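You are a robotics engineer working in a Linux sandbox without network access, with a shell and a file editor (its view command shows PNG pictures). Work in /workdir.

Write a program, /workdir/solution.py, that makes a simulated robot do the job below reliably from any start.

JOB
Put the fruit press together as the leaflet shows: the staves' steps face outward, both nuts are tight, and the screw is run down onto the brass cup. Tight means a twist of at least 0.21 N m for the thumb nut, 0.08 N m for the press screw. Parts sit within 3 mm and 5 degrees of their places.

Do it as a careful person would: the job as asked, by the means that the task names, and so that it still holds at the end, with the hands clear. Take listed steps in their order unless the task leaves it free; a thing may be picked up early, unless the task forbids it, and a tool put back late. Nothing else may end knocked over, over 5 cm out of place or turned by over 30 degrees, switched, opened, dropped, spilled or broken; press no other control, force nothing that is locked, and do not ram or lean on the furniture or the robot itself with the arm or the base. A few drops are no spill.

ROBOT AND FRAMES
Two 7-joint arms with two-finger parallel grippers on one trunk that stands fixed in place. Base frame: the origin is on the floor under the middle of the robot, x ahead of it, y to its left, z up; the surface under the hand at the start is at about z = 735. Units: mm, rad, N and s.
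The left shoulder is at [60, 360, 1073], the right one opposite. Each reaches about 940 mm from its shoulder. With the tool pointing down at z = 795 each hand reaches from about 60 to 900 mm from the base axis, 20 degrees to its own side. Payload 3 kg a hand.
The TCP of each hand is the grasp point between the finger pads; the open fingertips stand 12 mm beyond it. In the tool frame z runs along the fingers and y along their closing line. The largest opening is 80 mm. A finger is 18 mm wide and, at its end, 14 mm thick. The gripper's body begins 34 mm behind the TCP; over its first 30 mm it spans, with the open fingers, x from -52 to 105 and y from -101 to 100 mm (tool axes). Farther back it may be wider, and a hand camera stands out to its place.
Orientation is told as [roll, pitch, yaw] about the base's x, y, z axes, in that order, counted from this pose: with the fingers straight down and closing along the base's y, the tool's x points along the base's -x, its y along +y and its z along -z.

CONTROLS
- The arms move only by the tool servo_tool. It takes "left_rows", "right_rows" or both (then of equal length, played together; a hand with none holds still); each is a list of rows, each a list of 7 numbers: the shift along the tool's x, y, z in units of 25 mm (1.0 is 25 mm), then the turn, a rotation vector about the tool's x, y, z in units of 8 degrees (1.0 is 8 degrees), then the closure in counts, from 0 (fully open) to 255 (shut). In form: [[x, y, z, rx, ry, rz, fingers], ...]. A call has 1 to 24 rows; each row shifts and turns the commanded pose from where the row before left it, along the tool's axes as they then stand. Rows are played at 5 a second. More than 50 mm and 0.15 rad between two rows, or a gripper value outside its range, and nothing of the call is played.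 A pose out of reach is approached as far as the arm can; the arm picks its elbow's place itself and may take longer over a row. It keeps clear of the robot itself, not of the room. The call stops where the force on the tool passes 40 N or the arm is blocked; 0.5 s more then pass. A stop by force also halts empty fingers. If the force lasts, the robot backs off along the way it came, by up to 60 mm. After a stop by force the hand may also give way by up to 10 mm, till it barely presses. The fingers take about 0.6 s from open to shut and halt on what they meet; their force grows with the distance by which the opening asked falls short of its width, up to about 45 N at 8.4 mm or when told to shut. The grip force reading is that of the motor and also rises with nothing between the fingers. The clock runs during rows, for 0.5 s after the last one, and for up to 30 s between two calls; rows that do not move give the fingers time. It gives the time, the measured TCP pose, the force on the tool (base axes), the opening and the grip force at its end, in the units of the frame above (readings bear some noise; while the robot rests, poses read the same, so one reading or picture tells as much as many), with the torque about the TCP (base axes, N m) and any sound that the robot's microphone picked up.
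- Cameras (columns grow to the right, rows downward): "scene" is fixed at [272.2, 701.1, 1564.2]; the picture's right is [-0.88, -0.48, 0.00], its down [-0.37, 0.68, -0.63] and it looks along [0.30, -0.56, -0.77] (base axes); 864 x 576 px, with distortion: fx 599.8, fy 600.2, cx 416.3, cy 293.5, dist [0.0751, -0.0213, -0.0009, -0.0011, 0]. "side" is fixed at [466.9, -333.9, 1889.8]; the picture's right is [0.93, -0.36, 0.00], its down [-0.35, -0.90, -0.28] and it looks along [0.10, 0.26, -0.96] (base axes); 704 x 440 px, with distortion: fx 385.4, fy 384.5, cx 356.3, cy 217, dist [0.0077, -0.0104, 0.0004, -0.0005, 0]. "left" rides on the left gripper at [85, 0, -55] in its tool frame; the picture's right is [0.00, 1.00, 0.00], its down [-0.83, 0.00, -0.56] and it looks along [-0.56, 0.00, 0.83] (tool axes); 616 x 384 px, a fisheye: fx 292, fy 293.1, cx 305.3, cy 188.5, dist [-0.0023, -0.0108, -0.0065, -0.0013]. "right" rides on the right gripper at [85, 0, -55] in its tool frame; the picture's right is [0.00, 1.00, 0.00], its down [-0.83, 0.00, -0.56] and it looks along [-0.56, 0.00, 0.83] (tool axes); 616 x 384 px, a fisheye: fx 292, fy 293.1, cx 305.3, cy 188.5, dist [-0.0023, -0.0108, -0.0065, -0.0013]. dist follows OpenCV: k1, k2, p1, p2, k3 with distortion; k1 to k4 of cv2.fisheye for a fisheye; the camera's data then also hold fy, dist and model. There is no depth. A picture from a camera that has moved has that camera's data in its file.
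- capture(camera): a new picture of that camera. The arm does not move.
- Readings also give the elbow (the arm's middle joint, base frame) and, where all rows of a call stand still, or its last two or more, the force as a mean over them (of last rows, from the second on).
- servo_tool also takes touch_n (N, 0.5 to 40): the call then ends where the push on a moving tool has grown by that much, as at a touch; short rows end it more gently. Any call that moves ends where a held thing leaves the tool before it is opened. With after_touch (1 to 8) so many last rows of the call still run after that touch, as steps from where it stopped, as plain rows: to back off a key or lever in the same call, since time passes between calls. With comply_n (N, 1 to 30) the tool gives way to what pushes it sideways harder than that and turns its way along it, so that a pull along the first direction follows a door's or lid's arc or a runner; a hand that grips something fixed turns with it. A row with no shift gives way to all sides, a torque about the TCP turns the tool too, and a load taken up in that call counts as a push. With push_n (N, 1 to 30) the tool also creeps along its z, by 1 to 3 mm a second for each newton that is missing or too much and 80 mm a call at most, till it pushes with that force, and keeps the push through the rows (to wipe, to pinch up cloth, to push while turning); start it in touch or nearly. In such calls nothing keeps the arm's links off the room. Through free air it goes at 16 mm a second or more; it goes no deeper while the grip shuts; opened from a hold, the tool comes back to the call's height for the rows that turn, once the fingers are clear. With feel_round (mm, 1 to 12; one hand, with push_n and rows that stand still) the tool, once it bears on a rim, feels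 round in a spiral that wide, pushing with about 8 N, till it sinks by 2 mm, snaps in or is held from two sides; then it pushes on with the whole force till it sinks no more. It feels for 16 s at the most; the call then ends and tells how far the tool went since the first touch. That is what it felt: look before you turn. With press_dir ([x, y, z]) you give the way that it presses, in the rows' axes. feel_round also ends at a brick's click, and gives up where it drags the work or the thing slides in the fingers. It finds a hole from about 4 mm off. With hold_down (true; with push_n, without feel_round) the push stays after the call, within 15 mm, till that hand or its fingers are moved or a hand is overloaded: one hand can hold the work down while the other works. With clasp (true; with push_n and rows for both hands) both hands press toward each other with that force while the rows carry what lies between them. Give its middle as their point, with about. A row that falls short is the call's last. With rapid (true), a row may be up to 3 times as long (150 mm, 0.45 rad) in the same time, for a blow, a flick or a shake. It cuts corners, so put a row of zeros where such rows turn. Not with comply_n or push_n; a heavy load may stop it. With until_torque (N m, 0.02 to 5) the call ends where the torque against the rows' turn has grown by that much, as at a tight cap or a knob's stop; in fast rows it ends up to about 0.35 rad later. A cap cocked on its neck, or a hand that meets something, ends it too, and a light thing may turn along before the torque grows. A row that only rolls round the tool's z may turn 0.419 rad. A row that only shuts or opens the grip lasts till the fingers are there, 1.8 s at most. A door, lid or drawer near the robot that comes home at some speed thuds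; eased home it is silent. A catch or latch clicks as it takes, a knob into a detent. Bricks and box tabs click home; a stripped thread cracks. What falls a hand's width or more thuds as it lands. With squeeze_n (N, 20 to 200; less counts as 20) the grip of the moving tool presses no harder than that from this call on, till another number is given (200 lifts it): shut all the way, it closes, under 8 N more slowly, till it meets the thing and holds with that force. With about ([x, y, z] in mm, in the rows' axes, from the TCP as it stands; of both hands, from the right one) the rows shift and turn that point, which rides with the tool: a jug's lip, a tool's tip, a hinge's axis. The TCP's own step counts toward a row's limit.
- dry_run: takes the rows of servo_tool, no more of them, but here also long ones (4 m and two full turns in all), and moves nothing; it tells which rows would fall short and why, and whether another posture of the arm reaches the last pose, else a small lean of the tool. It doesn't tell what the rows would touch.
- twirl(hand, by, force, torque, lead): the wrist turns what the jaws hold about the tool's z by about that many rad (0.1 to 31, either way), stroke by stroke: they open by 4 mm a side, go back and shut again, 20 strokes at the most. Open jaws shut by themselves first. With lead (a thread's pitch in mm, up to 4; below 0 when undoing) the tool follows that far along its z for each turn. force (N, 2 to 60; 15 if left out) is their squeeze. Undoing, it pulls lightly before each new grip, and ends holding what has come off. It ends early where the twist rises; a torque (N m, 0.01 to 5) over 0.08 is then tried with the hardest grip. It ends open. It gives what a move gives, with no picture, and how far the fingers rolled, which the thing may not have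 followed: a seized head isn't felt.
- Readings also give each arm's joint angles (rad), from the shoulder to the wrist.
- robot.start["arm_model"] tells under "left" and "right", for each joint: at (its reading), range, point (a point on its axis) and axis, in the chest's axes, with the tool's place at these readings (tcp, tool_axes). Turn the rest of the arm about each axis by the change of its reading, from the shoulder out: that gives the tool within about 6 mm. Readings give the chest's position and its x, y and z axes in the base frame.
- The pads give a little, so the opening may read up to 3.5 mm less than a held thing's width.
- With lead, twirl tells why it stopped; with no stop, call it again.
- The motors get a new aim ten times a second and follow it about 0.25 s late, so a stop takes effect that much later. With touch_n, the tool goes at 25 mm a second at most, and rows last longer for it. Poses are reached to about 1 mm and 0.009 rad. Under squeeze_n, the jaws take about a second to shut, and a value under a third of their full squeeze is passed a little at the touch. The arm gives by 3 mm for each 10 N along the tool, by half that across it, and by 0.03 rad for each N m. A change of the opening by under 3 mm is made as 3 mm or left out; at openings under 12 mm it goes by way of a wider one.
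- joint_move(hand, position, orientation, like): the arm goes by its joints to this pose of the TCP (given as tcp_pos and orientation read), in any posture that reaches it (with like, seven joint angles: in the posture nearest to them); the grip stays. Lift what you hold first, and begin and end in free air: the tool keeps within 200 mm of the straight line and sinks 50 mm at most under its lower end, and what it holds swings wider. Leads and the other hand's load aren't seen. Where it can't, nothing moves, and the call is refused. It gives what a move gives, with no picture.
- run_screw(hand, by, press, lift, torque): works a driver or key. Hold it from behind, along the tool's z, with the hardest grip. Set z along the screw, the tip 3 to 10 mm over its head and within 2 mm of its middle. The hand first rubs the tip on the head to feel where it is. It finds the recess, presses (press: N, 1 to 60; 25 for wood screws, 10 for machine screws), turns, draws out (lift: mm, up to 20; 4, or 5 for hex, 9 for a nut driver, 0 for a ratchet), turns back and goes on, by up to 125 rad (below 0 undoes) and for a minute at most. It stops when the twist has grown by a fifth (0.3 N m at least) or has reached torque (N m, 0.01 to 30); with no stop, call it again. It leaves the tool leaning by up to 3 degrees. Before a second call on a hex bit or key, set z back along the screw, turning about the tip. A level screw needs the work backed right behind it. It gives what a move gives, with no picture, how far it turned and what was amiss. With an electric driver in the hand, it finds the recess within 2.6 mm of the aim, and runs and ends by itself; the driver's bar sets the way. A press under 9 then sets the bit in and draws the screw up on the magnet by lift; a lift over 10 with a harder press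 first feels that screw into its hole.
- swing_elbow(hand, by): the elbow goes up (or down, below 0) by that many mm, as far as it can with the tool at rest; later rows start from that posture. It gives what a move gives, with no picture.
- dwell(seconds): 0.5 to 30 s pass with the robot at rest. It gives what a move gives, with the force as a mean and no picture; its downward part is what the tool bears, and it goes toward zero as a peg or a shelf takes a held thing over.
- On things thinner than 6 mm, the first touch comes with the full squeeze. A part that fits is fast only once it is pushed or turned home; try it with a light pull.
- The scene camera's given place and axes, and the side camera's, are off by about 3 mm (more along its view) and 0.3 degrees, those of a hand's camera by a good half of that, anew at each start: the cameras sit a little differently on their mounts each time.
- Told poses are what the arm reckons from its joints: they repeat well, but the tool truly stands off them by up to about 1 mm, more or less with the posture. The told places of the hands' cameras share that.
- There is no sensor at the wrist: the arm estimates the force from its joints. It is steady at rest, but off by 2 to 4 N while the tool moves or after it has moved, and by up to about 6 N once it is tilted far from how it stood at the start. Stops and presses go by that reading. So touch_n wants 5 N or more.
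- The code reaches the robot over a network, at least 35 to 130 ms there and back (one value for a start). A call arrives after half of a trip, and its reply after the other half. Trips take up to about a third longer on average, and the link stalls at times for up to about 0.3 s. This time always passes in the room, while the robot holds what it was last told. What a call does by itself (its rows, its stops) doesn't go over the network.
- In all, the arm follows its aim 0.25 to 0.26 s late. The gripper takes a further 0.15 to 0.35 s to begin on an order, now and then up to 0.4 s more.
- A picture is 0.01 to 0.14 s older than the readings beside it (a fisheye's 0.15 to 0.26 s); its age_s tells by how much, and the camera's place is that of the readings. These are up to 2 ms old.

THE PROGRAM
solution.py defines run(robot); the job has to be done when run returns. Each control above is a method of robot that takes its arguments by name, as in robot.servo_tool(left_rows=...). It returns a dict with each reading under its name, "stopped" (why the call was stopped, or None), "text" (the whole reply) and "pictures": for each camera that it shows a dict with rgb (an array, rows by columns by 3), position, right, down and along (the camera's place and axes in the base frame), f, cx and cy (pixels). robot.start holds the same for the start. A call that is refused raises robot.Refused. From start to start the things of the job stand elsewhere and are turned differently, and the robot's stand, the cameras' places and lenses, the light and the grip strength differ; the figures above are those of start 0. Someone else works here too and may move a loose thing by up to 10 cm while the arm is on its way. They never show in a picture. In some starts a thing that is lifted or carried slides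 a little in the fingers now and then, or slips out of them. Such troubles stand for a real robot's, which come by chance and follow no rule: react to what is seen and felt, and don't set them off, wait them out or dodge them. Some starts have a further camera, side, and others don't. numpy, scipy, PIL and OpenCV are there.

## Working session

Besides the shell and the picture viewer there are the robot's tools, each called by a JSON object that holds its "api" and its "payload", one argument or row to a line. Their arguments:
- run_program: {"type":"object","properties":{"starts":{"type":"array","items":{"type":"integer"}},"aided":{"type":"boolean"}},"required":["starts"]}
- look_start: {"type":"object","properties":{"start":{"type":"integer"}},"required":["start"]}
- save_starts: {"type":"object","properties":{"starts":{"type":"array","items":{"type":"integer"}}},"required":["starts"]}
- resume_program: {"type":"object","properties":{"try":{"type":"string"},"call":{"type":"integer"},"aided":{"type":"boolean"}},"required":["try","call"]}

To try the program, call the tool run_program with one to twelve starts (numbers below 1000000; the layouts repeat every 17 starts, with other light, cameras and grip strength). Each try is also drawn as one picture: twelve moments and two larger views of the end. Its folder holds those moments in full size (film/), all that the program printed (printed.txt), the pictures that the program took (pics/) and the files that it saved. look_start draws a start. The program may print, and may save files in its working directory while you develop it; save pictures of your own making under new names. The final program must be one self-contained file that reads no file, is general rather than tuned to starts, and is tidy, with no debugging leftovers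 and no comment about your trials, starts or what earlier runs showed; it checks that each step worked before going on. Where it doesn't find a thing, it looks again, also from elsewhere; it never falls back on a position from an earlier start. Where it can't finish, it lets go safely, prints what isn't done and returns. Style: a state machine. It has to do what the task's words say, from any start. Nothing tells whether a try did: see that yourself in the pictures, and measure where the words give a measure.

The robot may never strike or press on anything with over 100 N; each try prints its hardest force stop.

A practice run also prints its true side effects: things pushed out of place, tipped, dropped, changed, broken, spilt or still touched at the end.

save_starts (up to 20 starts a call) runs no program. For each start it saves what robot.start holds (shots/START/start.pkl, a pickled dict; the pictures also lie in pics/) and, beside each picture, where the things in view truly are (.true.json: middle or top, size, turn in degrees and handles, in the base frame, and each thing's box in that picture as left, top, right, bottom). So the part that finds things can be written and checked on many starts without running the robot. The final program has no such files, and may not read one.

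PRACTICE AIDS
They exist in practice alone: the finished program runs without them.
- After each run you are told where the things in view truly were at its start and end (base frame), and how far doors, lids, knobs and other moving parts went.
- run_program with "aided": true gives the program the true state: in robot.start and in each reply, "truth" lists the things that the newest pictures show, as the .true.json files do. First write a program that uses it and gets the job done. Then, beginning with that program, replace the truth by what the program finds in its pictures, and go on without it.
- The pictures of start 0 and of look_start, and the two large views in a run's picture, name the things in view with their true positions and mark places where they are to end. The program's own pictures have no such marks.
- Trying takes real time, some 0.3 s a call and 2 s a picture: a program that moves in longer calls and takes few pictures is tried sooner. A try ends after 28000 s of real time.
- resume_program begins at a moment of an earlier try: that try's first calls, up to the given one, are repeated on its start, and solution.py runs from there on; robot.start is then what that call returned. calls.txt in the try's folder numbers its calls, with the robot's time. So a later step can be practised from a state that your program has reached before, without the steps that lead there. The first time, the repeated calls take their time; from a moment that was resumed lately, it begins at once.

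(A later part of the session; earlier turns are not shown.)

{"api": "run_program", "payload": {
  "starts": [66,67,68,69,70,71,72,74,76,78,79,80]
}}

```text
start 66: the program ran to its end; ended at 1209 s after 507 calls; force stops 0; side effects: none; picture: runs/036_start66/film.png
truly, at the start (base frame, mm): press base middle [438.0, -50.0, 837.0], turned -90.0 degrees; stave middle [382.0, 172.0, 793.0], turned -86.0 degrees; stave middle [385.0, 120.0, 793.0], turned -86.0 degrees; stave middle [424.0, 174.0, 793.0], turned -86.0 degrees; stave middle [427.0, 122.0, 793.0], turned -86.0 degrees; stave middle [466.0, 177.0, 793.0], turned -86.0 degrees; stave middle [469.0, 125.0, 793.0], turned -86.0 degrees; stave middle [508.0, 180.0, 793.0], turned -86.0 degrees; stave middle [511.0, 128.0, 793.0], turned -86.0 degrees; stave middle [549.0, 182.0, 793.0], turned -86.0 degrees; stave middle [553.0, 130.0, 793.0], turned -86.0 degrees; wide hoop middle [355.0, 368.0, 743.0], turned 160.0 degrees; narrow hoop middle [627.0, 328.0, 743.0], turned -167.0 degrees; pressing plate middle [342.0, -258.0, 771.0], turned -94.0 degrees; thrust cup middle [475.0, -512.0, 743.0], turned -126.0 degrees; press beam middle [578.0, -339.0, 748.0], turned -77.0 degrees
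truly, at the end (base frame, mm): press base middle [438.0, -50.0, 837.0], turned -89.0 degrees; stave middle [430.0, 3.0, 830.0], turned -161.0 degrees; stave middle [431.0, -103.0, 830.0], turned -17.0 degrees; stave middle [402.0, -18.0, 830.0], turned -125.0 degrees; stave middle [464.0, 4.0, 830.0], turned 162.0 degrees; stave middle [466.0, -102.0, 830.0], turned 18.0 degrees; stave middle [403.0, -83.0, 830.0], turned -54.0 degrees; stave middle [503.0, -49.0, 830.0], turned 91.0 degrees; stave middle [392.0, -50.0, 830.0], turned -89.0 degrees; stave middle [493.0, -82.0, 830.0], turned 55.0 degrees; stave middle [493.0, -17.0, 830.0], turned 126.0 degrees; wide hoop middle [449.0, -50.0, 806.0], turned 1.0 degrees; narrow hoop middle [447.0, -50.0, 870.0], turned 0.0 degrees; pressing plate middle [449.0, -48.0, 834.0], turned -109.0 degrees; thrust cup middle [450.0, -49.0, 866.0], turned -95.0 degrees; press beam middle [448.0, -49.0, 920.0], turned -89.0 degrees
INSERT: the stave did not go in
CARRY: the stave has slipped out of the fingers
Found the stave again
The nut is tight: 0.52 N m
The nut is tight: 0.48 N m
The screw is tight: 0.33 N m
The press is put together
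time 1208.6 cpu 75

start 67: the program ran to its end; ended at 1505 s after 633 calls; force stops 0; side effects: none; picture: runs/036_start67/film.png
truly, at the start (base frame, mm): press base middle [583.0, -85.0, 837.0], turned -88.0 degrees; stave middle [440.0, 151.0, 793.0], turned -89.0 degrees; stave middle [441.0, 99.0, 793.0], turned -89.0 degrees; stave middle [482.0, 152.0, 793.0], turned -89.0 degrees; stave middle [483.0, 100.0, 793.0], turned -89.0 degrees; stave middle [524.0, 153.0, 793.0], turned -89.0 degrees; stave middle [525.0, 101.0, 793.0], turned -89.0 degrees; stave middle [566.0, 153.0, 793.0], turned -89.0 degrees; stave middle [567.0, 101.0, 793.0], turned -89.0 degrees; stave middle [608.0, 154.0, 793.0], turned -89.0 degrees; stave middle [609.0, 102.0, 793.0], turned -89.0 degrees; wide hoop middle [409.0, 309.0, 743.0], turned 14.0 degrees; narrow hoop middle [757.0, 260.0, 743.0], turned 39.0 degrees; pressing plate middle [506.0, -310.0, 771.0], turned 51.0 degrees; thrust cup middle [365.0, -198.0, 743.0], turned 160.0 degrees; press beam middle [757.0, -449.0, 748.0], turned 51.0 degrees
truly, at the end (base frame, mm): press base middle [584.0, -73.0, 837.0], turned -90.0 degrees; stave middle [549.0, -106.0, 830.0], turned -55.0 degrees; stave middle [577.0, -127.0, 830.0], turned -19.0 degrees; stave middle [577.0, -20.0, 830.0], turned -162.0 degrees; stave middle [612.0, -21.0, 830.0], turned 162.0 degrees; stave middle [612.0, -126.0, 830.0], turned 18.0 degrees; stave middle [550.0, -40.0, 830.0], turned -126.0 degrees; stave middle [639.0, -106.0, 830.0], turned 54.0 degrees; stave middle [640.0, -41.0, 830.0], turned 126.0 degrees; stave middle [651.0, -73.0, 830.0], turned 90.0 degrees; stave middle [539.0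, -73.0, 830.0], turned -90.0 degrees; wide hoop middle [594.0, -74.0, 806.0], turned 0.0 degrees; narrow hoop middle [594.0, -73.0, 870.0], turned -1.0 degrees; pressing plate middle [594.0, -72.0, 834.0], turned 135.0 degrees; thrust cup middle [593.0, -72.0, 866.0], turned -151.0 degrees; press beam middle [595.0, -73.0, 920.0], turned 90.0 degrees
The nut is tight: 0.69 N m
The nut is tight: 0.45 N m
CHECK: the nut does not sit in its place
The nut is tight: 0.60 N m
CHECK: the nut does not sit in its place
The nut is tight: 0.54 N m
CHECK: the nut does not sit in its place
The nut is tight: 0.50 N m
CHECK: the nut does not sit in its place
The nut is tight: 0.64 N m
CHECK: the nut does not sit in its place
The nut is tight: 0.62 N m
CHECK: the nut does not sit in its place
The nut is tight: 0.64 N m
CHECK: the nut does not sit in its place
The nut is tight: 0.62 N m
CHECK: the nut does not sit in its place
The nut is tight: 0.61 N m
CHECK: the nut does not sit in its place
The nut is tight: 0.77 N m
CHECK: the nut does not sit in its place
The nut is tight: 0.69 N m
CHECK: the nut does not sit in its place
The nut is tight: 0.50 N m
CHECK: the nut does not sit in its place
Not done: nut, screw
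time 1505.1 cpu 78

start 68: the program ran to its end; ended at 1464 s after 525 calls; force stops 0; side effects: none; picture: runs/036_start68/film.png
truly, at the start (base frame, mm): press base middle [581.0, -112.0, 837.0], turned 177.0 degrees; stave middle [487.0, 129.0, 793.0], turned -93.0 degrees; stave middle [485.0, 78.0, 793.0], turned -93.0 degrees; stave middle [529.0, 127.0, 793.0], turned -93.0 degrees; stave middle [527.0, 76.0, 793.0], turned -93.0 degrees; stave middle [571.0, 125.0, 793.0], turned -93.0 degrees; stave middle [568.0, 74.0, 793.0], turned -93.0 degrees; stave middle [613.0, 123.0, 793.0], turned -93.0 degrees; stave middle [610.0, 72.0, 793.0], turned -93.0 degrees; stave middle [655.0, 121.0, 793.0], turned -93.0 degrees; stave middle [652.0, 69.0, 793.0], turned -93.0 degrees; wide hoop middle [578.0, 395.0, 743.0], turned 106.0 degrees; narrow hoop middle [853.0, 285.0, 743.0], turned 122.0 degrees; pressing plate middle [505.0, -325.0, 771.0], turned -95.0 degrees; thrust cup middle [610.0, -289.0, 743.0], turned -116.0 degrees; press beam middle [754.0, -402.0, 748.0], turned -72.0 degrees
truly, at the end (base frame, mm): press base middle [581.0, -112.0, 837.0], turned 177.0 degrees; stave middle [583.0, -66.0, 830.0], turned 177.0 degrees; stave middle [632.0, -142.0, 830.0], turned 69.0 degrees; stave middle [550.0, -75.0, 830.0], turned -147.0 degrees; stave middle [610.0, -169.0, 830.0], turned 33.0 degrees; stave middle [526.0, -136.0, 830.0], turned -76.0 degrees; stave middle [528.0, -101.0, 830.0], turned -111.0 degrees; stave middle [615.0, -79.0, 830.0], turned 141.0 degrees; stave middle [577.0, -177.0, 830.0], turned -3.0 degrees; stave middle [634.0, -107.0, 830.0], turned 105.0 degrees; stave middle [545.0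, -165.0, 830.0], turned -39.0 degrees; wide hoop middle [580.0, -123.0, 806.0], turned -93.0 degrees; narrow hoop middle [581.0, -123.0, 870.0], turned 87.0 degrees; pressing plate middle [582.0, -121.0, 834.0], turned -113.0 degrees; thrust cup middle [582.0, -121.0, 866.0], turned -161.0 degrees; press beam middle [581.0, -122.0, 920.0], turned -3.0 degrees
REACH: the wide hoop is not where it was
Found the wide hoop again
CARRY: the narrow hoop has slipped out of the fingers
Found the narrow hoop again
CARRY: the beam has slipped out of the fingers
Found the beam again
The nut is tight: 0.45 N m
The nut is tight: 0.46 N m
The screw is tight: 0.41 N m
The press is put together
time 1463.6 cpu 257

start 69: the program ran to its end; ended at 776 s after 404 calls; force stops 5, the hardest at 42 N; side effects: press beam is still touched; picture: runs/036_start69/film.png
truly, at the start (base frame, mm): press base middle [623.0, -189.0, 837.0], turned -91.0 degrees; stave middle [506.0, 31.0, 793.0], turned -90.0 degrees; stave middle [506.0, -21.0, 793.0], turned -90.0 degrees; stave middle [548.0, 31.0, 793.0], turned -90.0 degrees; stave middle [548.0, -21.0, 793.0], turned -90.0 degrees; stave middle [590.0, 31.0, 793.0], turned -90.0 degrees; stave middle [590.0, -21.0, 793.0], turned -90.0 degrees; stave middle [632.0, 31.0, 793.0], turned -90.0 degrees; stave middle [632.0, -21.0, 793.0], turned -90.0 degrees; stave middle [674.0, 31.0, 793.0], turned -90.0 degrees; stave middle [674.0, -21.0, 793.0], turned -90.0 degrees; wide hoop middle [495.0, 165.0, 743.0], turned -50.0 degrees; narrow hoop middle [719.0, 208.0, 743.0], turned 122.0 degrees; pressing plate middle [669.0, -406.0, 771.0], turned -153.0 degrees; thrust cup middle [442.0, -542.0, 743.0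], turned 97.0 degrees; press beam middle [892.0, -484.0, 748.0], turned -16.0 degrees
truly, at the end (base frame, mm): press base middle [616.0, -205.0, 837.0], turned -98.0 degrees; stave middle [667.0, -245.0, 830.0], turned 46.0 degrees; stave middle [603.0, -257.0, 830.0], turned -26.0 degrees; stave middle [637.0, -261.0, 830.0], turned 10.0 degrees; stave middle [586.0, -168.0, 830.0], turned -133.0 degrees; stave middle [571.0, -199.0, 830.0], turned -98.0 degrees; stave middle [675.0, -180.0, 830.0], turned 118.0 degrees; stave middle [616.0, -151.0, 830.0], turned -170.0 degrees; stave middle [577.0, -233.0, 830.0], turned -62.0 degrees; stave middle [682.0, -214.0, 830.0], turned 82.0 degrees; stave middle [650.0, -156.0, 830.0], turned 154.0 degrees; wide hoop middle [626.0, -207.0, 806.0], turned -8.0 degrees; narrow hoop middle [627.0, -207.0, 870.0], turned 173.0 degrees; pressing plate middle [627.0, -205.0, 834.0], turned -151.0 degrees; thrust cup middle [626.0, -206.0, 866.0], turned 126.0 degrees; press beam middle [543.0, -184.0, 1002.0], turned -44.0 degrees
INSERT: the beam did not go in
CHECK: the beam is not where it was
Found the beam again
CARRY: the beam has slipped out of the fingers
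Found the beam again
CHECK: the beam is not where it was
Found the beam again
CHECK: the beam is not where it was
Found the beam again
ALIGN: the base is not where it was
Traceback (most recent call last):
  File "solution.py", line 2337, in run
    try: A.run(state)
         ~~~~~^^^^^^^
  File "solution.py", line 1598, in run
    state = getattr(self, state.name.lower())()
  File "solution.py", line 2315, in g
    try: r = f(self)
             ~^^^^^^
  File "solution.py", line 2164, in search
    if not self.spot(thing, views, region):
           ~~~~~~~~~^^^^^^^^^^^^^^^^^^^^^^
  File "solution.py", line 2127, in spot
    guesses += [pose for pose in self.homes(thing.name) if apart(pose, before) < 120]
                                 ~~~~~~~~~~^^^^^^^^^^^^
  File "solution.py", line 2106, in homes
    poses = [host.pose @ seat for step in self.open_steps()[:1] if step.name == name
                                          ~~~~~~~~~~~~~~~^^
  File "solution.py", line 1623, in open_steps
    seats = [seat for seat in step.seats if not any(
                                                ~~~^
  File "solution.py", line 1624, in <genexpr>
    apart(self.named(step.host)[0].pose @ seat, pose) < 15 for pose in taken)]
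          ~~~~~~~~~~~~~~~~~~~~~^^^
IndexError: list index out of range
time 775.8 cpu 73

start 70: the program ran to its end; ended at 1217 s after 503 calls; force stops 0; side effects: none; picture: runs/036_start70/film.png
truly, at the start (base frame, mm): press base middle [664.0, -75.0, 837.0], turned -10.0 degrees; stave middle [502.0, 175.0, 793.0], turned -89.0 degrees; stave middle [503.0, 123.0, 793.0], turned -89.0 degrees; stave middle [544.0, 176.0, 793.0], turned -89.0 degrees; stave middle [545.0, 124.0, 793.0], turned -89.0 degrees; stave middle [586.0, 176.0, 793.0], turned -89.0 degrees; stave middle [587.0, 124.0, 793.0], turned -89.0 degrees; stave middle [628.0, 177.0, 793.0], turned -89.0 degrees; stave middle [629.0, 125.0, 793.0], turned -89.0 degrees; stave middle [670.0, 178.0, 793.0], turned -89.0 degrees; stave middle [671.0, 126.0, 793.0], turned -89.0 degrees; wide hoop middle [525.0, 331.0, 743.0], turned -39.0 degrees; narrow hoop middle [807.0, 207.0, 743.0], turned -64.0 degrees; pressing plate middle [462.0, -317.0, 771.0], turned -85.0 degrees; thrust cup middle [465.0, -179.0, 743.0], turned 159.0 degrees; press beam middle [698.0, -426.0, 748.0], turned -80.0 degrees
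truly, at the end (base frame, mm): press base middle [664.0, -75.0, 837.0], turned -10.0 degrees; stave middle [656.0, -120.0, 830.0], turned -10.0 degrees; stave middle [706.0, -26.0, 830.0], turned 134.0 degrees; stave middle [642.0, -15.0, 830.0], turned -154.0 degrees; stave middle [715.0, -90.0, 830.0], turned 62.0 degrees; stave middle [611.0, -72.0, 830.0], turned -82.0 degrees; stave middle [626.0, -104.0, 830.0], turned -46.0 degrees; stave middle [721.0, -57.0, 830.0], turned 98.0 degrees; stave middle [617.0, -39.0, 830.0], turned -118.0 degrees; stave middle [690.0, -115.0, 830.0], turned 26.0 degrees; stave middle [676.0, -10.0, 830.0], turned 170.0 degrees; wide hoop middle [667.0, -65.0, 806.0], turned 80.0 degrees; narrow hoop middle [666.0, -66.0, 870.0], turned -100.0 degrees; pressing plate middle [665.0, -63.0, 834.0], turned -95.0 degrees; thrust cup middle [665.0, -63.0, 866.0], turned -139.0 degrees; press beam middle [666.0, -65.0, 920.0], turned 170.0 degrees
CARRY: the stave has slipped out of the fingers
Found the stave again
The nut is tight: 0.50 N m
The nut is tight: 0.67 N m
INSERT: the screw did not go in
The screw is tight: 0.37 N m
CHECK: the screw does not sit in its place
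The screw is tight: 0.85 N m
The press is put together
time 1216.9 cpu 88

start 71: the program ran to its end; ended at 1188 s after 500 calls; force stops 0; side effects: none; picture: runs/036_start71/film.png
truly, at the start (base frame, mm): press base middle [717.0, -7.0, 837.0], turned -91.0 degrees; stave middle [547.0, 250.0, 793.0], turned -92.0 degrees; stave middle [546.0, 198.0, 793.0], turned -92.0 degrees; stave middle [589.0, 248.0, 793.0], turned -92.0 degrees; stave middle [588.0, 196.0, 793.0], turned -92.0 degrees; stave middle [631.0, 247.0, 793.0], turned -92.0 degrees; stave middle [630.0, 195.0, 793.0], turned -92.0 degrees; stave middle [673.0, 246.0, 793.0], turned -92.0 degrees; stave middle [672.0, 194.0, 793.0], turned -92.0 degrees; stave middle [715.0, 245.0, 793.0], turned -92.0 degrees; stave middle [714.0, 193.0, 793.0], turned -92.0 degrees; wide hoop middle [545.0, 419.0, 743.0], turned 89.0 degrees; narrow hoop middle [783.0, 433.0, 743.0], turned -59.0 degrees; pressing plate middle [508.0, -96.0, 771.0], turned 28.0 degrees; thrust cup middle [541.0, -228.0, 743.0], turned 119.0 degrees; press beam middle [681.0, -388.0, 748.0], turned -65.0 degrees
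truly, at the end (base frame, mm): press base middle [716.0, -7.0, 837.0], turned -91.0 degrees; stave middle [680.0, -39.0, 830.0], turned -55.0 degrees; stave middle [771.0, -41.0, 830.0], turned 53.0 degrees; stave middle [772.0, 25.0, 830.0], turned 125.0 degrees; stave middle [742.0, -61.0, 830.0], turned 17.0 degrees; stave middle [710.0, 47.0, 830.0], turned -163.0 degrees; stave middle [745.0, 46.0, 830.0], turned 161.0 degrees; stave middle [681.0, 27.0, 830.0], turned -127.0 degrees; stave middle [670.0, -6.0, 830.0], turned -91.0 degrees; stave middle [783.0, -8.0, 830.0], turned 89.0 degrees; stave middle [708.0, -60.0, 830.0], turned -19.0 degrees; wide hoop middle [727.0, -7.0, 806.0], turned -1.0 degrees; narrow hoop middle [727.0, -8.0, 870.0], turned -1.0 degrees; pressing plate middle [728.0, -5.0, 834.0], turned 68.0 degrees; thrust cup middle [728.0, -5.0, 866.0], turned -109.0 degrees; press beam middle [727.0, -8.0, 920.0], turned -91.0 degrees
The nut is tight: 0.47 N m
The nut is tight: 0.33 N m
The screw is tight: 0.38 N m
The press is put together
time 1187.7 cpu 74

start 72: the program ran to its end; ended at 1357 s after 535 calls; force stops 0; side effects: none; picture: runs/036_start72/film.png
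truly, at the start (base frame, mm): press base middle [622.0, 3.0, 837.0], turned -85.0 degrees; stave middle [556.0, 231.0, 793.0], turned -90.0 degrees; stave middle [556.0, 179.0, 793.0], turned -90.0 degrees; stave middle [598.0, 231.0, 793.0], turned -90.0 degrees; stave middle [598.0, 179.0, 793.0], turned -90.0 degrees; stave middle [640.0, 231.0, 793.0], turned -90.0 degrees; stave middle [640.0, 179.0, 793.0], turned -90.0 degrees; stave middle [682.0, 231.0, 793.0], turned -90.0 degrees; stave middle [682.0, 179.0, 793.0], turned -90.0 degrees; stave middle [724.0, 231.0, 793.0], turned -90.0 degrees; stave middle [724.0, 179.0, 793.0], turned -90.0 degrees; wide hoop middle [591.0, 377.0, 743.0], turned -24.0 degrees; narrow hoop middle [840.0, 365.0, 743.0], turned -2.0 degrees; pressing plate middle [485.0, -214.0, 771.0], turned -146.0 degrees; thrust cup middle [818.0, -90.0, 743.0], turned -96.0 degrees; press beam middle [780.0, -257.0, 748.0], turned -91.0 degrees
truly, at the end (base frame, mm): press base middle [621.0, 3.0, 837.0], turned -85.0 degrees; stave middle [610.0, 55.0, 830.0], turned -157.0 degrees; stave middle [644.0, 58.0, 830.0], turned 167.0 degrees; stave middle [679.0, -26.0, 830.0], turned 59.0 degrees; stave middle [618.0, -51.0, 830.0], turned -14.0 degrees; stave middle [653.0, -48.0, 830.0], turned 22.0 degrees; stave middle [673.0, 40.0, 830.0], turned 130.0 degrees; stave middle [687.0, 9.0, 830.0], turned 95.0 degrees; stave middle [576.0, 0.0, 830.0], turned -86.0 degrees; stave middle [584.0, 33.0, 830.0], turned -122.0 degrees; stave middle [589.0, -32.0, 830.0], turned -50.0 degrees; wide hoop middle [632.0, 3.0, 806.0], turned -175.0 degrees; narrow hoop middle [632.0, 2.0, 870.0], turned 4.0 degrees; pressing plate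 middle [632.0, 3.0, 834.0], turned -149.0 degrees; thrust cup middle [632.0, 2.0, 866.0], turned -132.0 degrees; press beam middle [631.0, 4.0, 920.0], turned 95.0 degrees
CARRY: the stave has slipped out of the fingers
Found the stave again
REACH: the plate is not where it was
Found the plate again
The nut is tight: 0.42 N m
The nut is tight: 0.34 N m
The screw is tight: 0.46 N m
The press is put together
time 1357.0 cpu 173

start 74: the program ran to its end; ended at 1220 s after 466 calls; force stops 0; side effects: none; picture: runs/036_start74/film.png
truly, at the start (base frame, mm): press base middle [630.0, -98.0, 837.0], turned -92.0 degrees; stave middle [590.0, 175.0, 793.0], turned -97.0 degrees; stave middle [584.0, 123.0, 793.0], turned -97.0 degrees; stave middle [631.0, 170.0, 793.0], turned -97.0 degrees; stave middle [626.0, 118.0, 793.0], turned -97.0 degrees; stave middle [673.0, 165.0, 793.0], turned -97.0 degrees; stave middle [667.0, 114.0, 793.0], turned -97.0 degrees; stave middle [715.0, 160.0, 793.0], turned -97.0 degrees; stave middle [709.0, 109.0, 793.0], turned -97.0 degrees; stave middle [757.0, 156.0, 793.0], turned -97.0 degrees; stave middle [751.0, 104.0, 793.0], turned -97.0 degrees; wide hoop middle [495.0, 312.0, 743.0], turned 86.0 degrees; narrow hoop middle [714.0, 334.0, 743.0], turned 114.0 degrees; pressing plate middle [487.0, -341.0, 771.0], turned 180.0 degrees; thrust cup middle [853.0, -143.0, 743.0], turned -162.0 degrees; press beam middle [833.0, -444.0, 748.0], turned 89.0 degrees
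truly, at the end (base frame, mm): press base middle [630.0, -98.0, 837.0], turned -92.0 degrees; stave middle [655.0, -152.0, 830.0], turned 16.0 degrees; stave middle [684.0, -133.0, 830.0], turned 52.0 degrees; stave middle [625.0, -45.0, 830.0], turned -164.0 degrees; stave middle [620.0, -150.0, 830.0], turned -20.0 degrees; stave middle [596.0, -64.0, 830.0], turned -129.0 degrees; stave middle [594.0, -129.0, 830.0], turned -57.0 degrees; stave middle [696.0, -100.0, 830.0], turned 88.0 degrees; stave middle [686.0, -67.0, 830.0], turned 124.0 degrees; stave middle [584.0, -96.0, 830.0], turned -92.0 degrees; stave middle [659.0, -46.0, 830.0], turned 160.0 degrees; wide hoop middle [639.0, -98.0, 806.0], turned -2.0 degrees; narrow hoop middle [641.0, -98.0, 870.0], turned -2.0 degrees; pressing plate middle [640.0, -98.0, 834.0], turned -102.0 degrees; thrust cup middle [640.0, -98.0, 866.0], turned -74.0 degrees; press beam middle [640.0, -98.0, 920.0], turned 88.0 degrees
The nut is tight: 0.51 N m
The nut is tight: 0.53 N m
The screw is tight: 0.84 N m
The press is put together
time 1219.9 cpu 73

start 76: the program ran to its end; ended at 827 s after 369 calls; force stops 0; side effects: none; picture: runs/036_start76/film.png
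truly, at the start (base frame, mm): press base middle [619.0, -151.0, 837.0], turned -91.0 degrees; stave middle [505.0, 77.0, 793.0], turned -92.0 degrees; stave middle [503.0, 25.0, 793.0], turned -92.0 degrees; stave middle [547.0, 75.0, 793.0], turned -92.0 degrees; stave middle [545.0, 23.0, 793.0], turned -92.0 degrees; stave middle [589.0, 74.0, 793.0], turned -92.0 degrees; stave middle [587.0, 22.0, 793.0], turned -92.0 degrees; stave middle [631.0, 73.0, 793.0], turned -92.0 degrees; stave middle [629.0, 21.0, 793.0], turned -92.0 degrees; stave middle [673.0, 71.0, 793.0], turned -92.0 degrees; stave middle [671.0, 19.0, 793.0], turned -92.0 degrees; wide hoop middle [530.0, 236.0, 743.0], turned -49.0 degrees; narrow hoop middle [715.0, 225.0, 743.0], turned -33.0 degrees; pressing plate middle [541.0, -355.0, 771.0], turned 96.0 degrees; thrust cup middle [500.0, -499.0, 743.0], turned 60.0 degrees; press beam middle [725.0, -439.0, 748.0], turned -94.0 degrees
truly, at the end (base frame, mm): press base middle [619.0, -151.0, 837.0], turned -91.0 degrees; stave middle [611.0, -204.0, 830.0], turned -19.0 degrees; stave middle [585.0, -118.0, 830.0], turned -127.0 degrees; stave middle [645.0, -204.0, 830.0], turned 17.0 degrees; stave middle [685.0, -152.0, 830.0], turned 90.0 degrees; stave middle [674.0, -184.0, 830.0], turned 53.0 degrees; stave middle [675.0, -119.0, 830.0], turned 125.0 degrees; stave middle [648.0, -98.0, 830.0], turned 161.0 degrees; stave middle [584.0, -183.0, 830.0], turned -55.0 degrees; stave middle [613.0, -97.0, 830.0], turned -163.0 degrees; stave middle [574.0, -149.0, 830.0], turned -91.0 degrees; wide hoop middle [630.0, -150.0, 806.0], turned 179.0 degrees; narrow hoop middle [631.0, -151.0, 870.0], turned -1.0 degrees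; pressing plate middle [628.0, -151.0, 834.0], turned -159.0 degrees; thrust cup middle [628.0, -151.0, 866.0], turned 84.0 degrees; press beam middle [629.0, -151.0, 893.0], turned -105.0 degrees
CARRY: the stave has slipped out of the fingers
Found the stave again
REACH: the plate is not where it was
Found the plate again
CHECK: the beam is not where it was
The beam is not seen
Not done: beam, nut, screw
time 826.6 cpu 239

start 78: the program ran to its end; ended at 1184 s after 473 calls; force stops 0; side effects: none; picture: runs/036_start78/film.png
truly, at the start (base frame, mm): press base middle [638.0, 68.0, 837.0], turned -89.0 degrees; stave middle [567.0, 292.0, 793.0], turned -89.0 degrees; stave middle [569.0, 240.0, 793.0], turned -89.0 degrees; stave middle [609.0, 293.0, 793.0], turned -89.0 degrees; stave middle [610.0, 241.0, 793.0], turned -89.0 degrees; stave middle [651.0, 294.0, 793.0], turned -89.0 degrees; stave middle [652.0, 242.0, 793.0], turned -89.0 degrees; stave middle [693.0, 295.0, 793.0], turned -89.0 degrees; stave middle [694.0, 243.0, 793.0], turned -89.0 degrees; stave middle [735.0, 296.0, 793.0], turned -89.0 degrees; stave middle [736.0, 244.0, 793.0], turned -89.0 degrees; wide hoop middle [537.0, 462.0, 743.0], turned 1.0 degrees; narrow hoop middle [783.0, 443.0, 743.0], turned -76.0 degrees; pressing plate middle [605.0, -150.0, 771.0], turned 146.0 degrees; thrust cup middle [821.0, 20.0, 743.0], turned -36.0 degrees; press beam middle [841.0, -220.0, 748.0], turned -4.0 degrees
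truly, at the end (base frame, mm): press base middle [638.0, 68.0, 837.0], turned -89.0 degrees; stave middle [631.0, 121.0, 830.0], turned -161.0 degrees; stave middle [665.0, 121.0, 830.0], turned 163.0 degrees; stave middle [704.0, 69.0, 830.0], turned 91.0 degrees; stave middle [632.0, 15.0, 830.0], turned -17.0 degrees; stave middle [666.0, 15.0, 830.0], turned 18.0 degrees; stave middle [693.0, 102.0, 830.0], turned 126.0 degrees; stave middle [694.0, 36.0, 830.0], turned 55.0 degrees; stave middle [592.0, 68.0, 830.0], turned -90.0 degrees; stave middle [603.0, 100.0, 830.0], turned -125.0 degrees; stave middle [604.0, 35.0, 830.0], turned -54.0 degrees; wide hoop middle [648.0, 68.0, 806.0], turned -179.0 degrees; narrow hoop middle [649.0, 68.0, 870.0], turned -180.0 degrees; pressing plate middle [649.0, 67.0, 834.0], turned -178.0 degrees; thrust cup middle [649.0, 67.0, 866.0], turned 131.0 degrees; press beam middle [648.0, 69.0, 920.0], turned 90.0 degrees
The nut is tight: 0.42 N m
The nut is tight: 0.47 N m
The screw is tight: 0.32 N m
The press is put together
time 1184.4 cpu 71

start 79: the program ran to its end; ended at 1459 s after 556 calls; force stops 0; side effects: none; picture: runs/036_start79/film.png
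truly, at the start (base frame, mm): press base middle [516.0, 8.0, 837.0], turned -91.0 degrees; stave middle [406.0, 231.0, 793.0], turned -90.0 degrees; stave middle [406.0, 179.0, 793.0], turned -90.0 degrees; stave middle [448.0, 231.0, 793.0], turned -90.0 degrees; stave middle [448.0, 179.0, 793.0], turned -90.0 degrees; stave middle [490.0, 231.0, 793.0], turned -90.0 degrees; stave middle [490.0, 179.0, 793.0], turned -90.0 degrees; stave middle [532.0, 231.0, 793.0], turned -90.0 degrees; stave middle [532.0, 179.0, 793.0], turned -90.0 degrees; stave middle [574.0, 231.0, 793.0], turned -90.0 degrees; stave middle [574.0, 179.0, 793.0], turned -90.0 degrees; wide hoop middle [438.0, 417.0, 743.0], turned -28.0 degrees; narrow hoop middle [753.0, 314.0, 743.0], turned -120.0 degrees; pressing plate middle [378.0, -210.0, 771.0], turned 169.0 degrees; thrust cup middle [551.0, -192.0, 743.0], turned 103.0 degrees; press beam middle [684.0, -289.0, 748.0], turned 93.0 degrees
truly, at the end (base frame, mm): press base middle [515.0, 8.0, 837.0], turned -91.0 degrees; stave middle [508.0, -45.0, 830.0], turned -19.0 degrees; stave middle [571.0, 40.0, 830.0], turned 125.0 degrees; stave middle [581.0, 8.0, 830.0], turned 90.0 degrees; stave middle [509.0, 62.0, 830.0], turned -162.0 degrees; stave middle [542.0, -45.0, 830.0], turned 17.0 degrees; stave middle [470.0, 9.0, 830.0], turned -91.0 degrees; stave middle [481.0, 41.0, 830.0], turned -127.0 degrees; stave middle [544.0, 61.0, 830.0], turned 161.0 degrees; stave middle [570.0, -26.0, 830.0], turned 54.0 degrees; stave middle [480.0, -24.0, 830.0], turned -56.0 degrees; wide hoop middle [526.0, 9.0, 806.0], turned 180.0 degrees; narrow hoop middle [526.0, 7.0, 870.0], turned 179.0 degrees; pressing plate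 middle [525.0, 10.0, 834.0], turned -136.0 degrees; thrust cup middle [525.0, 10.0, 866.0], turned 98.0 degrees; press beam middle [526.0, 8.0, 920.0], turned 89.0 degrees
REACH: the plate is not where it was
Found the plate again
INSERT: the beam did not go in
INSERT: the beam did not go in
INSERT: the beam did not go in
INSERT: the beam did not go in
The nut is tight: 0.48 N m
The nut is tight: 0.42 N m
The screw is tight: 0.49 N m
The press is put together
time 1459.2 cpu 143

start 80: the program ran to its end; ended at 1234 s after 493 calls; force stops 0; side effects: none; picture: runs/036_start80/film.png
truly, at the start (base frame, mm): press base middle [654.0, -160.0, 837.0], turned 169.0 degrees; stave middle [572.0, 128.0, 793.0], turned -93.0 degrees; stave middle [570.0, 76.0, 793.0], turned -93.0 degrees; stave middle [614.0, 126.0, 793.0], turned -93.0 degrees; stave middle [612.0, 74.0, 793.0], turned -93.0 degrees; stave middle [656.0, 124.0, 793.0], turned -93.0 degrees; stave middle [654.0, 72.0, 793.0], turned -93.0 degrees; stave middle [698.0, 122.0, 793.0], turned -93.0 degrees; stave middle [696.0, 70.0, 793.0], turned -93.0 degrees; stave middle [740.0, 120.0, 793.0], turned -93.0 degrees; stave middle [738.0, 68.0, 793.0], turned -93.0 degrees; wide hoop middle [555.0, 309.0, 743.0], turned 65.0 degrees; narrow hoop middle [889.0, 226.0, 743.0], turned 125.0 degrees; pressing plate middle [552.0, -494.0, 771.0], turned 74.0 degrees; thrust cup middle [470.0, -131.0, 743.0], turned -108.0 degrees; press beam middle [838.0, -214.0, 748.0], turned -84.0 degrees
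truly, at the end (base frame, mm): press base middle [654.0, -160.0, 837.0], turned 169.0 degrees; stave middle [693.0, -132.0, 830.0], turned 133.0 degrees; stave middle [675.0, -220.0, 830.0], turned 25.0 degrees; stave middle [611.0, -208.0, 830.0], turned -47.0 degrees; stave middle [701.0, -197.0, 830.0], turned 61.0 degrees; stave middle [707.0, -163.0, 830.0], turned 97.0 degrees; stave middle [641.0, -224.0, 830.0], turned -11.0 degrees; stave middle [663.0, -115.0, 830.0], turned 168.0 degrees; stave middle [597.0, -176.0, 830.0], turned -83.0 degrees; stave middle [629.0, -119.0, 830.0], turned -155.0 degrees; stave middle [603.0, -142.0, 830.0], turned -119.0 degrees; wide hoop middle [652.0, -170.0, 806.0], turned -102.0 degrees; narrow hoop middle [652.0, -171.0, 870.0], turned 79.0 degrees; pressing plate middle [652.0, -169.0, 834.0], turned 67.0 degrees; thrust cup middle [652.0, -169.0, 866.0], turned 5.0 degrees; press beam middle [653.0, -169.0, 920.0], turned 169.0 degrees
DRAG: the beam had to be dragged out of a corner
Found the beam again
The nut is tight: 0.45 N m
The nut is tight: 0.47 N m
The screw is tight: 0.30 N m
The press is put together
time 1233.6 cpu 97
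```

```bash
cd /workdir && for s in 69 76 79; do echo "--- $s"; awk '/===== beam/{c++} c==1' runs/036_start$s/log.txt | grep -v "^[A-Z]* after" | cut -c1-210 | head -36; done
```

```text
--- 69
===== beam right grip [-2.6 -1.5 32.4 30.0 0.0 -30.0] () seat [0 0 172 0 0 180]
  #270 t521 r 17  [888.0 -485.9 812.4 13.6 0.1 -30.3] F[-2.2 -0.6 0.8] Tz 0.02 w 46.2  
    @271 beam m0.79 [0.4 0.3 0.0 0.0 0.0 -0.1] -> [892.5 -484.5 735.0 -16.3]
  #273 t525 r 12 touch_n=8 [889.2 -485.9 766.8 13.6 -0.2 -29.9] F[-1.6 0.2 0.9] Tz -0.01 w 46.2  
    @274 beam m0.72 [-0.0 0.2 0.0 0.0 0.0 -0.0] -> [892.5 -484.3 735.0 -16.3]
  #275 t527 r 1  [889.2 -486.1 768.8 13.5 -0.1 -30.2] F[-3.7 -0.2 4.5] Tz 0.0 w 26.6  
  #276 t528 r 4  [889.3 -485.3 790.8 13.6 -0.2 -30.0] F[-2.2 0.4 -3.5] Tz -0.14 w 26.6  
  #277 t534 r 24  [634.2 -193.1 996.5 118.6 0.1 -30.5] F[0.1 1.0 -4.7] Tz 0.09 w 26.3 q3 44 
  #279 t535 r 4  [585.6 -202.3 992.4 118.6 0.1 -30.5] F[0.6 -1.5 -2.6] Tz 0.02 w 26.3 q3 47 
    @280 beam(held) m0.55 [0.2 0.0 1.6 0.3 3.6 1.3] -> [0.2 0.0 1.6 0.3 3.6 1.3]
    @280 base m0.70 [-0.7 -0.5 0.1 0.0 0.0 -0.0] -> [633.1 -188.3 735.1 -91.5]
  #281 t539 r 16 touch_n=10 [634.8 -191.1 976.5 120.0 -0.7 -33.2] F[1.6 -0.1 -4.0] Tz 0.16 w 26.3 q3 44 
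  #282 t541 r 16 touch_n=6 [635.5 -191.4 973.6 120.0 -0.4 -33.7] F[1.5 -0.4 -3.9] Tz 0.32 w 26.3 q3 44 stopped in row 5 (right hand): TOUCH
  #283 t542 r 15 touch_n=6 [634.6 -191.8 973.5 120.0 -0.4 -33.7] F[1.4 -0.8 -3.8] Tz 0.16 w 26.3 q3 44 stopped in row 4 (right hand): TOUCH
  #284 t559 r 2 push_n=8 feel_round=3 [637.8 -191.6 973.6 120.5 -0.3 -33.7] F[0.1 1.7 3.1] Tz -0.07 w 26.3 q3 43 the right tool went since the first touch: [3.0, 0.2, -0.1]
  !!! the beam did not go in
  #285 t561 r 4  [637.5 -192.4 995.5 120.2 -0.2 -33.7] F[-0.3 -0.3 -4.4] Tz 0.03 w 26.3 q3 44 
  #286 t562 r 3  [634.5 -191.4 996.8 119.5 -0.8 -33.4] F[1.0 -1.1 -3.8] Tz 0.19 w 26.3 q3 44 
  #288 t564 r 4  [586.3 -199.8 992.4 119.4 -0.8 -33.4] F[0.1 -0.2 -2.8] Tz 0.08 w 26.3 q3 47 
    @289 beam(held) m0.52 [-0.2 0.1 -0.0 0.5 0.9 1.0] -> [-0.1 0.1 1.6 0.8 4.6 2.2]
    @289 base m0.71 [1.2 0.5 0.0 0.0 0.0 -0.0] -> [633.5 -189.5 735.1 -91.5]
  #290 t568 r 15 touch_n=10 [635.9 -192.4 976.7 121.0 -0.5 -34.9] F[0.3 0.4 -3.6] Tz 0.06 w 26.3 q3 43 
  #291 t569 r 16 touch_n=6 [634.9 -192.5 973.6 121.1 -0.6 -34.4] F[0.7 0.4 -3.7] Tz 0.1 w 26.3 q3 43 stopped in row 5 (right hand): TOUCH
  #292 t570 r 15 touch_n=6 [635.8 -193.0 973.4 121.1 -0.6 -34.4] F[0.8 0.9 -4.2] Tz 0.19 w 26.3 q3 43 stopped in row 3 (right hand): TOUCH
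  #293 t580 r 2 push_n=8 feel_round=3 [639.5 -195.2 963.3 122.4 -1.8 -36.3] F[-0.1 -0.1 -1.2] Tz 0.24 w 26.3 q3 43 the right tool went since the first touch: [3.7, -2.2, -10.1]|stopped in row 2 (right hand): it
  #294 t581 r 1  [639.5 -195.2 963.4 122.4 -1.8 -36.3] F[-0.4 0.2 1.2] Tz 0.19 w 46.2 q3 43 
  #295 t583 r 5  [639.3 -195.2 1008.4 122.4 -1.8 -36.3] F[0.4 -0.4 -0.6] Tz 0.08 w 46.2 q3 45 
    @296 beam m0.16 [0.0 0.0 0.0 -0.0 0.0 0.0] -> [637.5 -190.6 929.8 89.5]
  !!! the beam is not where it was
  #297 t584 r 1  [639.4 -195.2 1008.3 122.4 -1.8 -36.3] F[0.3 -0.6 -0.9] Tz 0.07 w 46.2 q3 45 
  #298 t585 r 5  [639.6 -195.3 1053.0 122.4 -1.8 -36.3] F[-1.2 -1.5 -1.2] Tz -0.01 w 46.2 q3 45 
  #300 t590 r 20  [398.8 -560.1 1129.7 0.2 0.2 -0.1] F[-0.5 -0.3 0.1] Tz -0.04 w 79.9  
  #301 t592 r joint_move position=[400.0, -560.0, 1130.0] orientation=[0.0, 0.0, 0.0] like=[-0.5, -0.4, 0.0, 2.4, 0.0, 1.1, -0.5316340617301378] [400.3 -560.2 1130.4 -0.0 -0.1 -0.2] F[-0.2 0.1 0.4] Tz 0.0 w 79.
  #302 t595 r 11  [540.4 -218.2 1015.0 16.2 0.1 10.2] F[1.6 -0.8 -1.4] Tz -0.07 w 79.9  
  #304 t598 r 11  [571.0 -246.2 1014.4 76.6 0.3 9.9] F[1.7 0.2 0.9] Tz -0.12 w 79.9  
  #306 t603 r 19  [550.8 -179.7 1014.8 -43.7 0.0 9.6] F[0.7 0.0 -1.4] Tz -0.03 w 79.9  
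--- 76
===== beam right grip [0.0 0.0 29.5 150.0 0.0 0.0] () seat [0 0 172 0 0 0]
  #304 t621 r 21  [723.8 -439.3 809.9 56.4 0.1 -0.2] F[0.9 0.5 0.5] Tz 0.08 w 46.2  
    @305 beam m0.79 [-0.1 -0.2 0.0 0.0 0.0 -0.1] -> [724.5 -438.8 735.0 -93.6]
  #307 t624 r 12 touch_n=8 [724.2 -438.9 764.5 56.4 -0.0 0.3] F[2.6 1.1 -0.8] Tz 0.24 w 46.2  
    @308 beam m0.66 [0.1 -0.1 0.0 0.0 0.0 0.1] -> [724.4 -438.9 735.0 -93.5]
  #309 t626 r 1  [724.6 -439.2 765.6 56.5 0.1 0.3] F[2.1 0.6 2.2] Tz 0.13 w 27.5  
  #310 t627 r 4  [724.2 -439.5 787.8 56.5 0.0 0.4] F[0.8 -1.4 -4.4] Tz 0.02 w 27.5  
  #311 t632 r 20  [629.9 -150.2 992.8 58.8 0.2 0.0] F[0.0 -0.7 -2.6] Tz 0.04 w 27.5  
  #313 t633 r 3  [663.8 -154.2 992.7 58.7 0.2 0.0] F[0.3 0.3 -3.7] Tz 0.15 w 27.5  
    @314 beam(held) m0.37 [-1.9 -0.0 0.9 0.1 -0.6 -0.3] -> [-1.9 -0.0 0.9 0.1 -0.6 -0.3]
    @314 beam(held) m0.39 [-1.5 0.1 1.1 -0.4 -1.1 1.7] -> [-3.4 0.1 2.0 -0.3 -1.6 1.5]
    @314 base m0.52 [-0.3 -0.2 0.0 0.0 0.0 -0.0] -> [629.3 -150.4 734.9 -91.1]
  #315 t642 r 13 touch_n=10 [628.6 -152.3 974.4 58.8 0.0 0.5] F[0.8 -1.4 -4.2] Tz 0.29 w 27.5 q3 41 
  #316 t646 r 16 touch_n=6 [628.3 -152.8 933.7 58.8 0.0 0.5] F[1.6 0.9 -2.2] Tz 0.15 w 27.5  
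  #317 t648 r 1  [628.4 -152.8 933.8 58.8 0.0 0.5] F[1.1 0.2 0.1] Tz 0.05 w 45.6  
  #318 t649 r 5  [627.7 -153.0 978.5 58.8 0.0 0.5] F[0.0 0.1 -0.9] Tz -0.04 w 45.6 q3 40 
    @319 beam m0.10 [0.0 0.0 0.0 0.0 -0.0 -0.0] -> [629.3 -151.2 903.3 -91.0]
  !!! the beam is not where it was
  #320 t650 r 1  [627.8 -153.0 978.4 58.8 0.0 0.5] F[0.0 0.1 -1.0] Tz -0.04 w 45.6 q3 40 
  #321 t652 r 5  [627.4 -152.6 1023.7 58.8 0.0 0.5] F[0.4 0.5 -0.3] Tz 0.12 w 45.6 q3 41 
  #323 t655 r 13  [400.8 -561.1 1129.5 0.1 0.1 0.0] F[1.1 0.4 -1.3] Tz -0.02 w 79.9  
  #324 t658 r 12  [536.1 -184.9 1014.6 20.0 -0.1 10.0] F[-0.1 -1.4 -2.1] Tz 0.1 w 79.9 q3 50 
  #326 t661 r 11  [566.2 -211.3 1015.4 80.4 0.0 10.1] F[-1.0 0.5 -0.1] Tz 0.12 w 79.9 q3 50 
  #328 t665 r 19  [542.3 -145.7 1015.2 -40.0 0.2 10.0] F[0.7 -1.1 0.5] Tz 0.13 w 79.9 q3 47 
    @329 beam m0.18 [0.0 0.0 0.0 0.0 -0.0 -0.0] -> [629.3 -151.2 903.3 -91.0]
    @322 HUNT4 beam r0.17 [668 -40 828]  lean 114 [-0.9 -0.0 -0.4] [0.17 0.07 0.13 0.00]
  #330 t696 r 13  [399.2 -560.9 1130.5 -0.0 -0.0 0.1] F[0.7 0.2 -1.2] Tz 0.02 w 79.9  
  #331 t699 l 13  [625.1 431.1 1110.0 -14.8 -0.1 10.0] F[0.3 1.9 1.4] Tz 0.15 w 25.9  
  #334 t701 l 7  [404.4 430.4 1130.2 -15.1 0.0 15.2] F[-0.1 2.8 1.6] Tz 0.13 w 25.9  
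  #337 t704 l 9  [404.9 149.1 1129.8 -14.9 0.3 14.9] F[1.1 1.8 1.3] Tz 0.31 w 25.9  
  #340 t706 l 7  [625.3 151.2 1109.3 -15.0 -0.2 10.0] F[0.5 1.5 2.2] Tz 0.18 w 25.9  
    @332 HUNT8 beam r0.31 [696 -120 835]  lean 138 [0.7 -0.1 -0.7] [0.31 0.20 0.23 0.27]
  #343 t739 l 12  [400.3 496.9 1129.8 -0.2 -0.1 0.2] F[1.1 1.3 2.0] Tz -0.02 w 25.9  
  #344 t742 r 11  [695.1 -119.2 914.6 -39.0 0.1 -0.0] F[0.3 0.4 0.1] Tz 0.01 w 79.9  
  #346 t747 r 24  [696.1 -120.3 941.3 60.7 -0.1 0.1] F[0.9 -0.8 -2.0] Tz 0.22 w 79.9  
  #347 t749 r 5  [695.8 -120.1 934.9 65.4 -0.1 0.1] F[0.6 1.3 0.2] Tz 0.28 w 79.9  
--- 79
===== beam right grip [-0.7 0.7 30.9 135.0 -0.0 10.0] () seat [0 0 172 0 0 0]
  #287 t616 r 21  [685.0 -289.0 811.3 47.9 -0.0 10.1] F[0.0 0.6 1.5] Tz 0.1 w 45.8  
    @288 beam m0.85 [-0.5 0.1 0.0 0.0 0.0 -0.0] -> [683.8 -289.1 735.0 -87.0]
  #290 t619 r 12 touch_n=8 [684.8 -288.5 766.4 48.0 0.1 10.0] F[-1.0 0.1 3.4] Tz 0.19 w 46.0  
    @291 beam m0.70 [0.2 -0.2 0.0 0.0 0.0 0.1] -> [683.6 -289.4 735.0 -86.9]
  #292 t621 r 1  [684.8 -287.8 766.6 48.0 -0.3 9.9] F[-0.6 0.9 4.0] Tz 0.16 w 26.9  
  #293 t622 r 4  [684.0 -288.2 789.4 48.0 -0.1 9.9] F[-0.2 0.7 -3.3] Tz 0.2 w 26.9  
  #294 t627 r 20  [526.8 8.7 994.2 44.9 -0.1 9.9] F[0.3 1.2 -2.7] Tz 0.12 w 26.5 q3 44 
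  #296 t628 r 3  [560.8 7.9 994.8 44.9 -0.1 9.9] F[0.1 0.9 -2.8] Tz 0.13 w 26.5 q3 42 
    @297 beam(held) m0.34 [0.4 -0.1 1.4 0.2 -0.5 1.1] -> [0.4 -0.1 1.4 0.2 -0.5 1.1]
    @297 beam(held) m0.34 [-0.0 -0.0 0.0 0.0 0.0 0.0] -> [0.4 -0.1 1.4 0.2 -0.5 1.1]
    @297 base m0.72 [-0.2 -0.3 -0.5 0.0 0.0 -0.2] -> [526.0 8.3 734.9 -90.5]
  #298 t637 r 12 touch_n=10 [527.0 9.8 975.6 45.5 0.4 10.4] F[0.3 0.4 -3.5] Tz -0.09 w 26.5 q3 44 
  #299 t639 r 16 touch_n=6 [527.1 9.8 972.4 45.5 0.4 10.4] F[0.8 -0.1 -3.7] Tz 0.0 w 26.5 q3 44 stopped in row 4 (right hand): TOUCH
  #300 t640 r 15 touch_n=6 [526.7 9.6 972.5 46.0 0.3 10.9] F[0.7 -0.1 -3.0] Tz 0.03 w 26.5 q3 44 stopped in row 3 (right hand): TOUCH
  #301 t657 r 2 push_n=8 feel_round=3 [529.4 8.1 972.3 46.6 0.8 10.5] F[-0.5 2.7 3.1] Tz 0.01 w 26.0 q3 43 the right tool went since the first touch: [2.6, -1.4, 0.1]
  !!! the beam did not go in
  #302 t659 r 4  [529.0 7.9 994.4 46.1 0.2 11.0] F[-0.6 0.1 -3.3] Tz 0.02 w 26.0 q3 43 
  #303 t660 r 3  [527.6 9.4 994.3 45.4 0.7 10.3] F[-0.6 0.8 -2.8] Tz 0.06 w 26.0 q3 43 
  #305 t662 r 3  [561.2 9.2 995.5 45.4 0.7 10.3] F[1.5 -0.2 -3.6] Tz 0.07 w 26.0 q3 41 
    @306 beam(held) m0.28 [0.3 0.1 0.4 0.1 -0.1 0.0] -> [0.7 0.0 1.8 0.3 -0.6 1.1]
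    @306 beam(held) m0.29 [-0.3 0.0 0.2 0.4 0.3 -0.9] -> [0.4 0.1 2.0 0.7 -0.3 0.2]
    @306 base m0.68 [0.2 0.1 0.1 0.0 0.0 -0.0] -> [526.0 8.2 735.0 -90.5]
  #307 t672 r 13 touch_n=10 [526.8 9.9 976.6 45.4 0.7 10.3] F[0.6 0.7 -3.6] Tz 0.21 w 26.0 q3 42 
  #308 t673 r 16 touch_n=6 [527.9 10.6 972.7 45.9 0.3 10.6] F[0.8 1.1 -2.8] Tz 0.03 w 26.0 q3 41 stopped in row 5 (right hand): TOUCH
  #309 t675 r 15 touch_n=6 [527.7 8.9 972.5 45.4 0.3 10.6] F[0.5 0.1 -3.2] Tz 0.11 w 26.0 q3 41 stopped in row 3 (right hand): TOUCH
  #310 t692 r 2 push_n=8 feel_round=3 [526.8 5.8 972.5 44.8 0.4 10.5] F[1.7 0.6 5.1] Tz 0.07 w 26.0  the right tool went since the first touch: [-0.7, -3.0, 0.0]
  !!! the beam did not go in
  #311 t693 r 4  [526.5 6.0 993.7 45.6 0.5 10.9] F[-0.1 0.1 -3.1] Tz 0.0 w 26.0 q3 41 
  #312 t694 r 3  [527.7 9.1 995.5 45.6 0.5 10.3] F[-0.1 0.1 -3.2] Tz -0.14 w 26.0 q3 41 
  #314 t696 r 3  [561.1 8.7 996.7 45.5 0.1 10.5] F[-0.6 0.8 -2.8] Tz 0.02 w 26.0  
    @315 beam(held) m0.30 [0.2 -0.1 -0.0 -0.1 -0.4 0.4] -> [0.9 -0.0 1.8 0.1 -1.0 1.5]
    @315 beam(held) m0.30 [0.0 0.0 0.0 0.0 0.0 0.0] -> [0.9 -0.0 1.8 0.1 -1.0 1.5]
    @315 base m0.68 [-0.2 -0.2 -0.2 0.0 0.0 -0.0] -> [525.8 8.3 734.7 -90.5]
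  #316 t704 r 13 touch_n=10 [526.8 10.7 975.7 46.0 0.5 11.0] F[0.4 -0.1 -2.7] Tz 0.06 w 26.0  
  #317 t705 r 16 touch_n=6 [527.7 9.9 972.5 46.0 0.5 11.0] F[0.2 0.6 -2.8] Tz 0.07 w 26.0  stopped in row 5 (right hand): TOUCH
```

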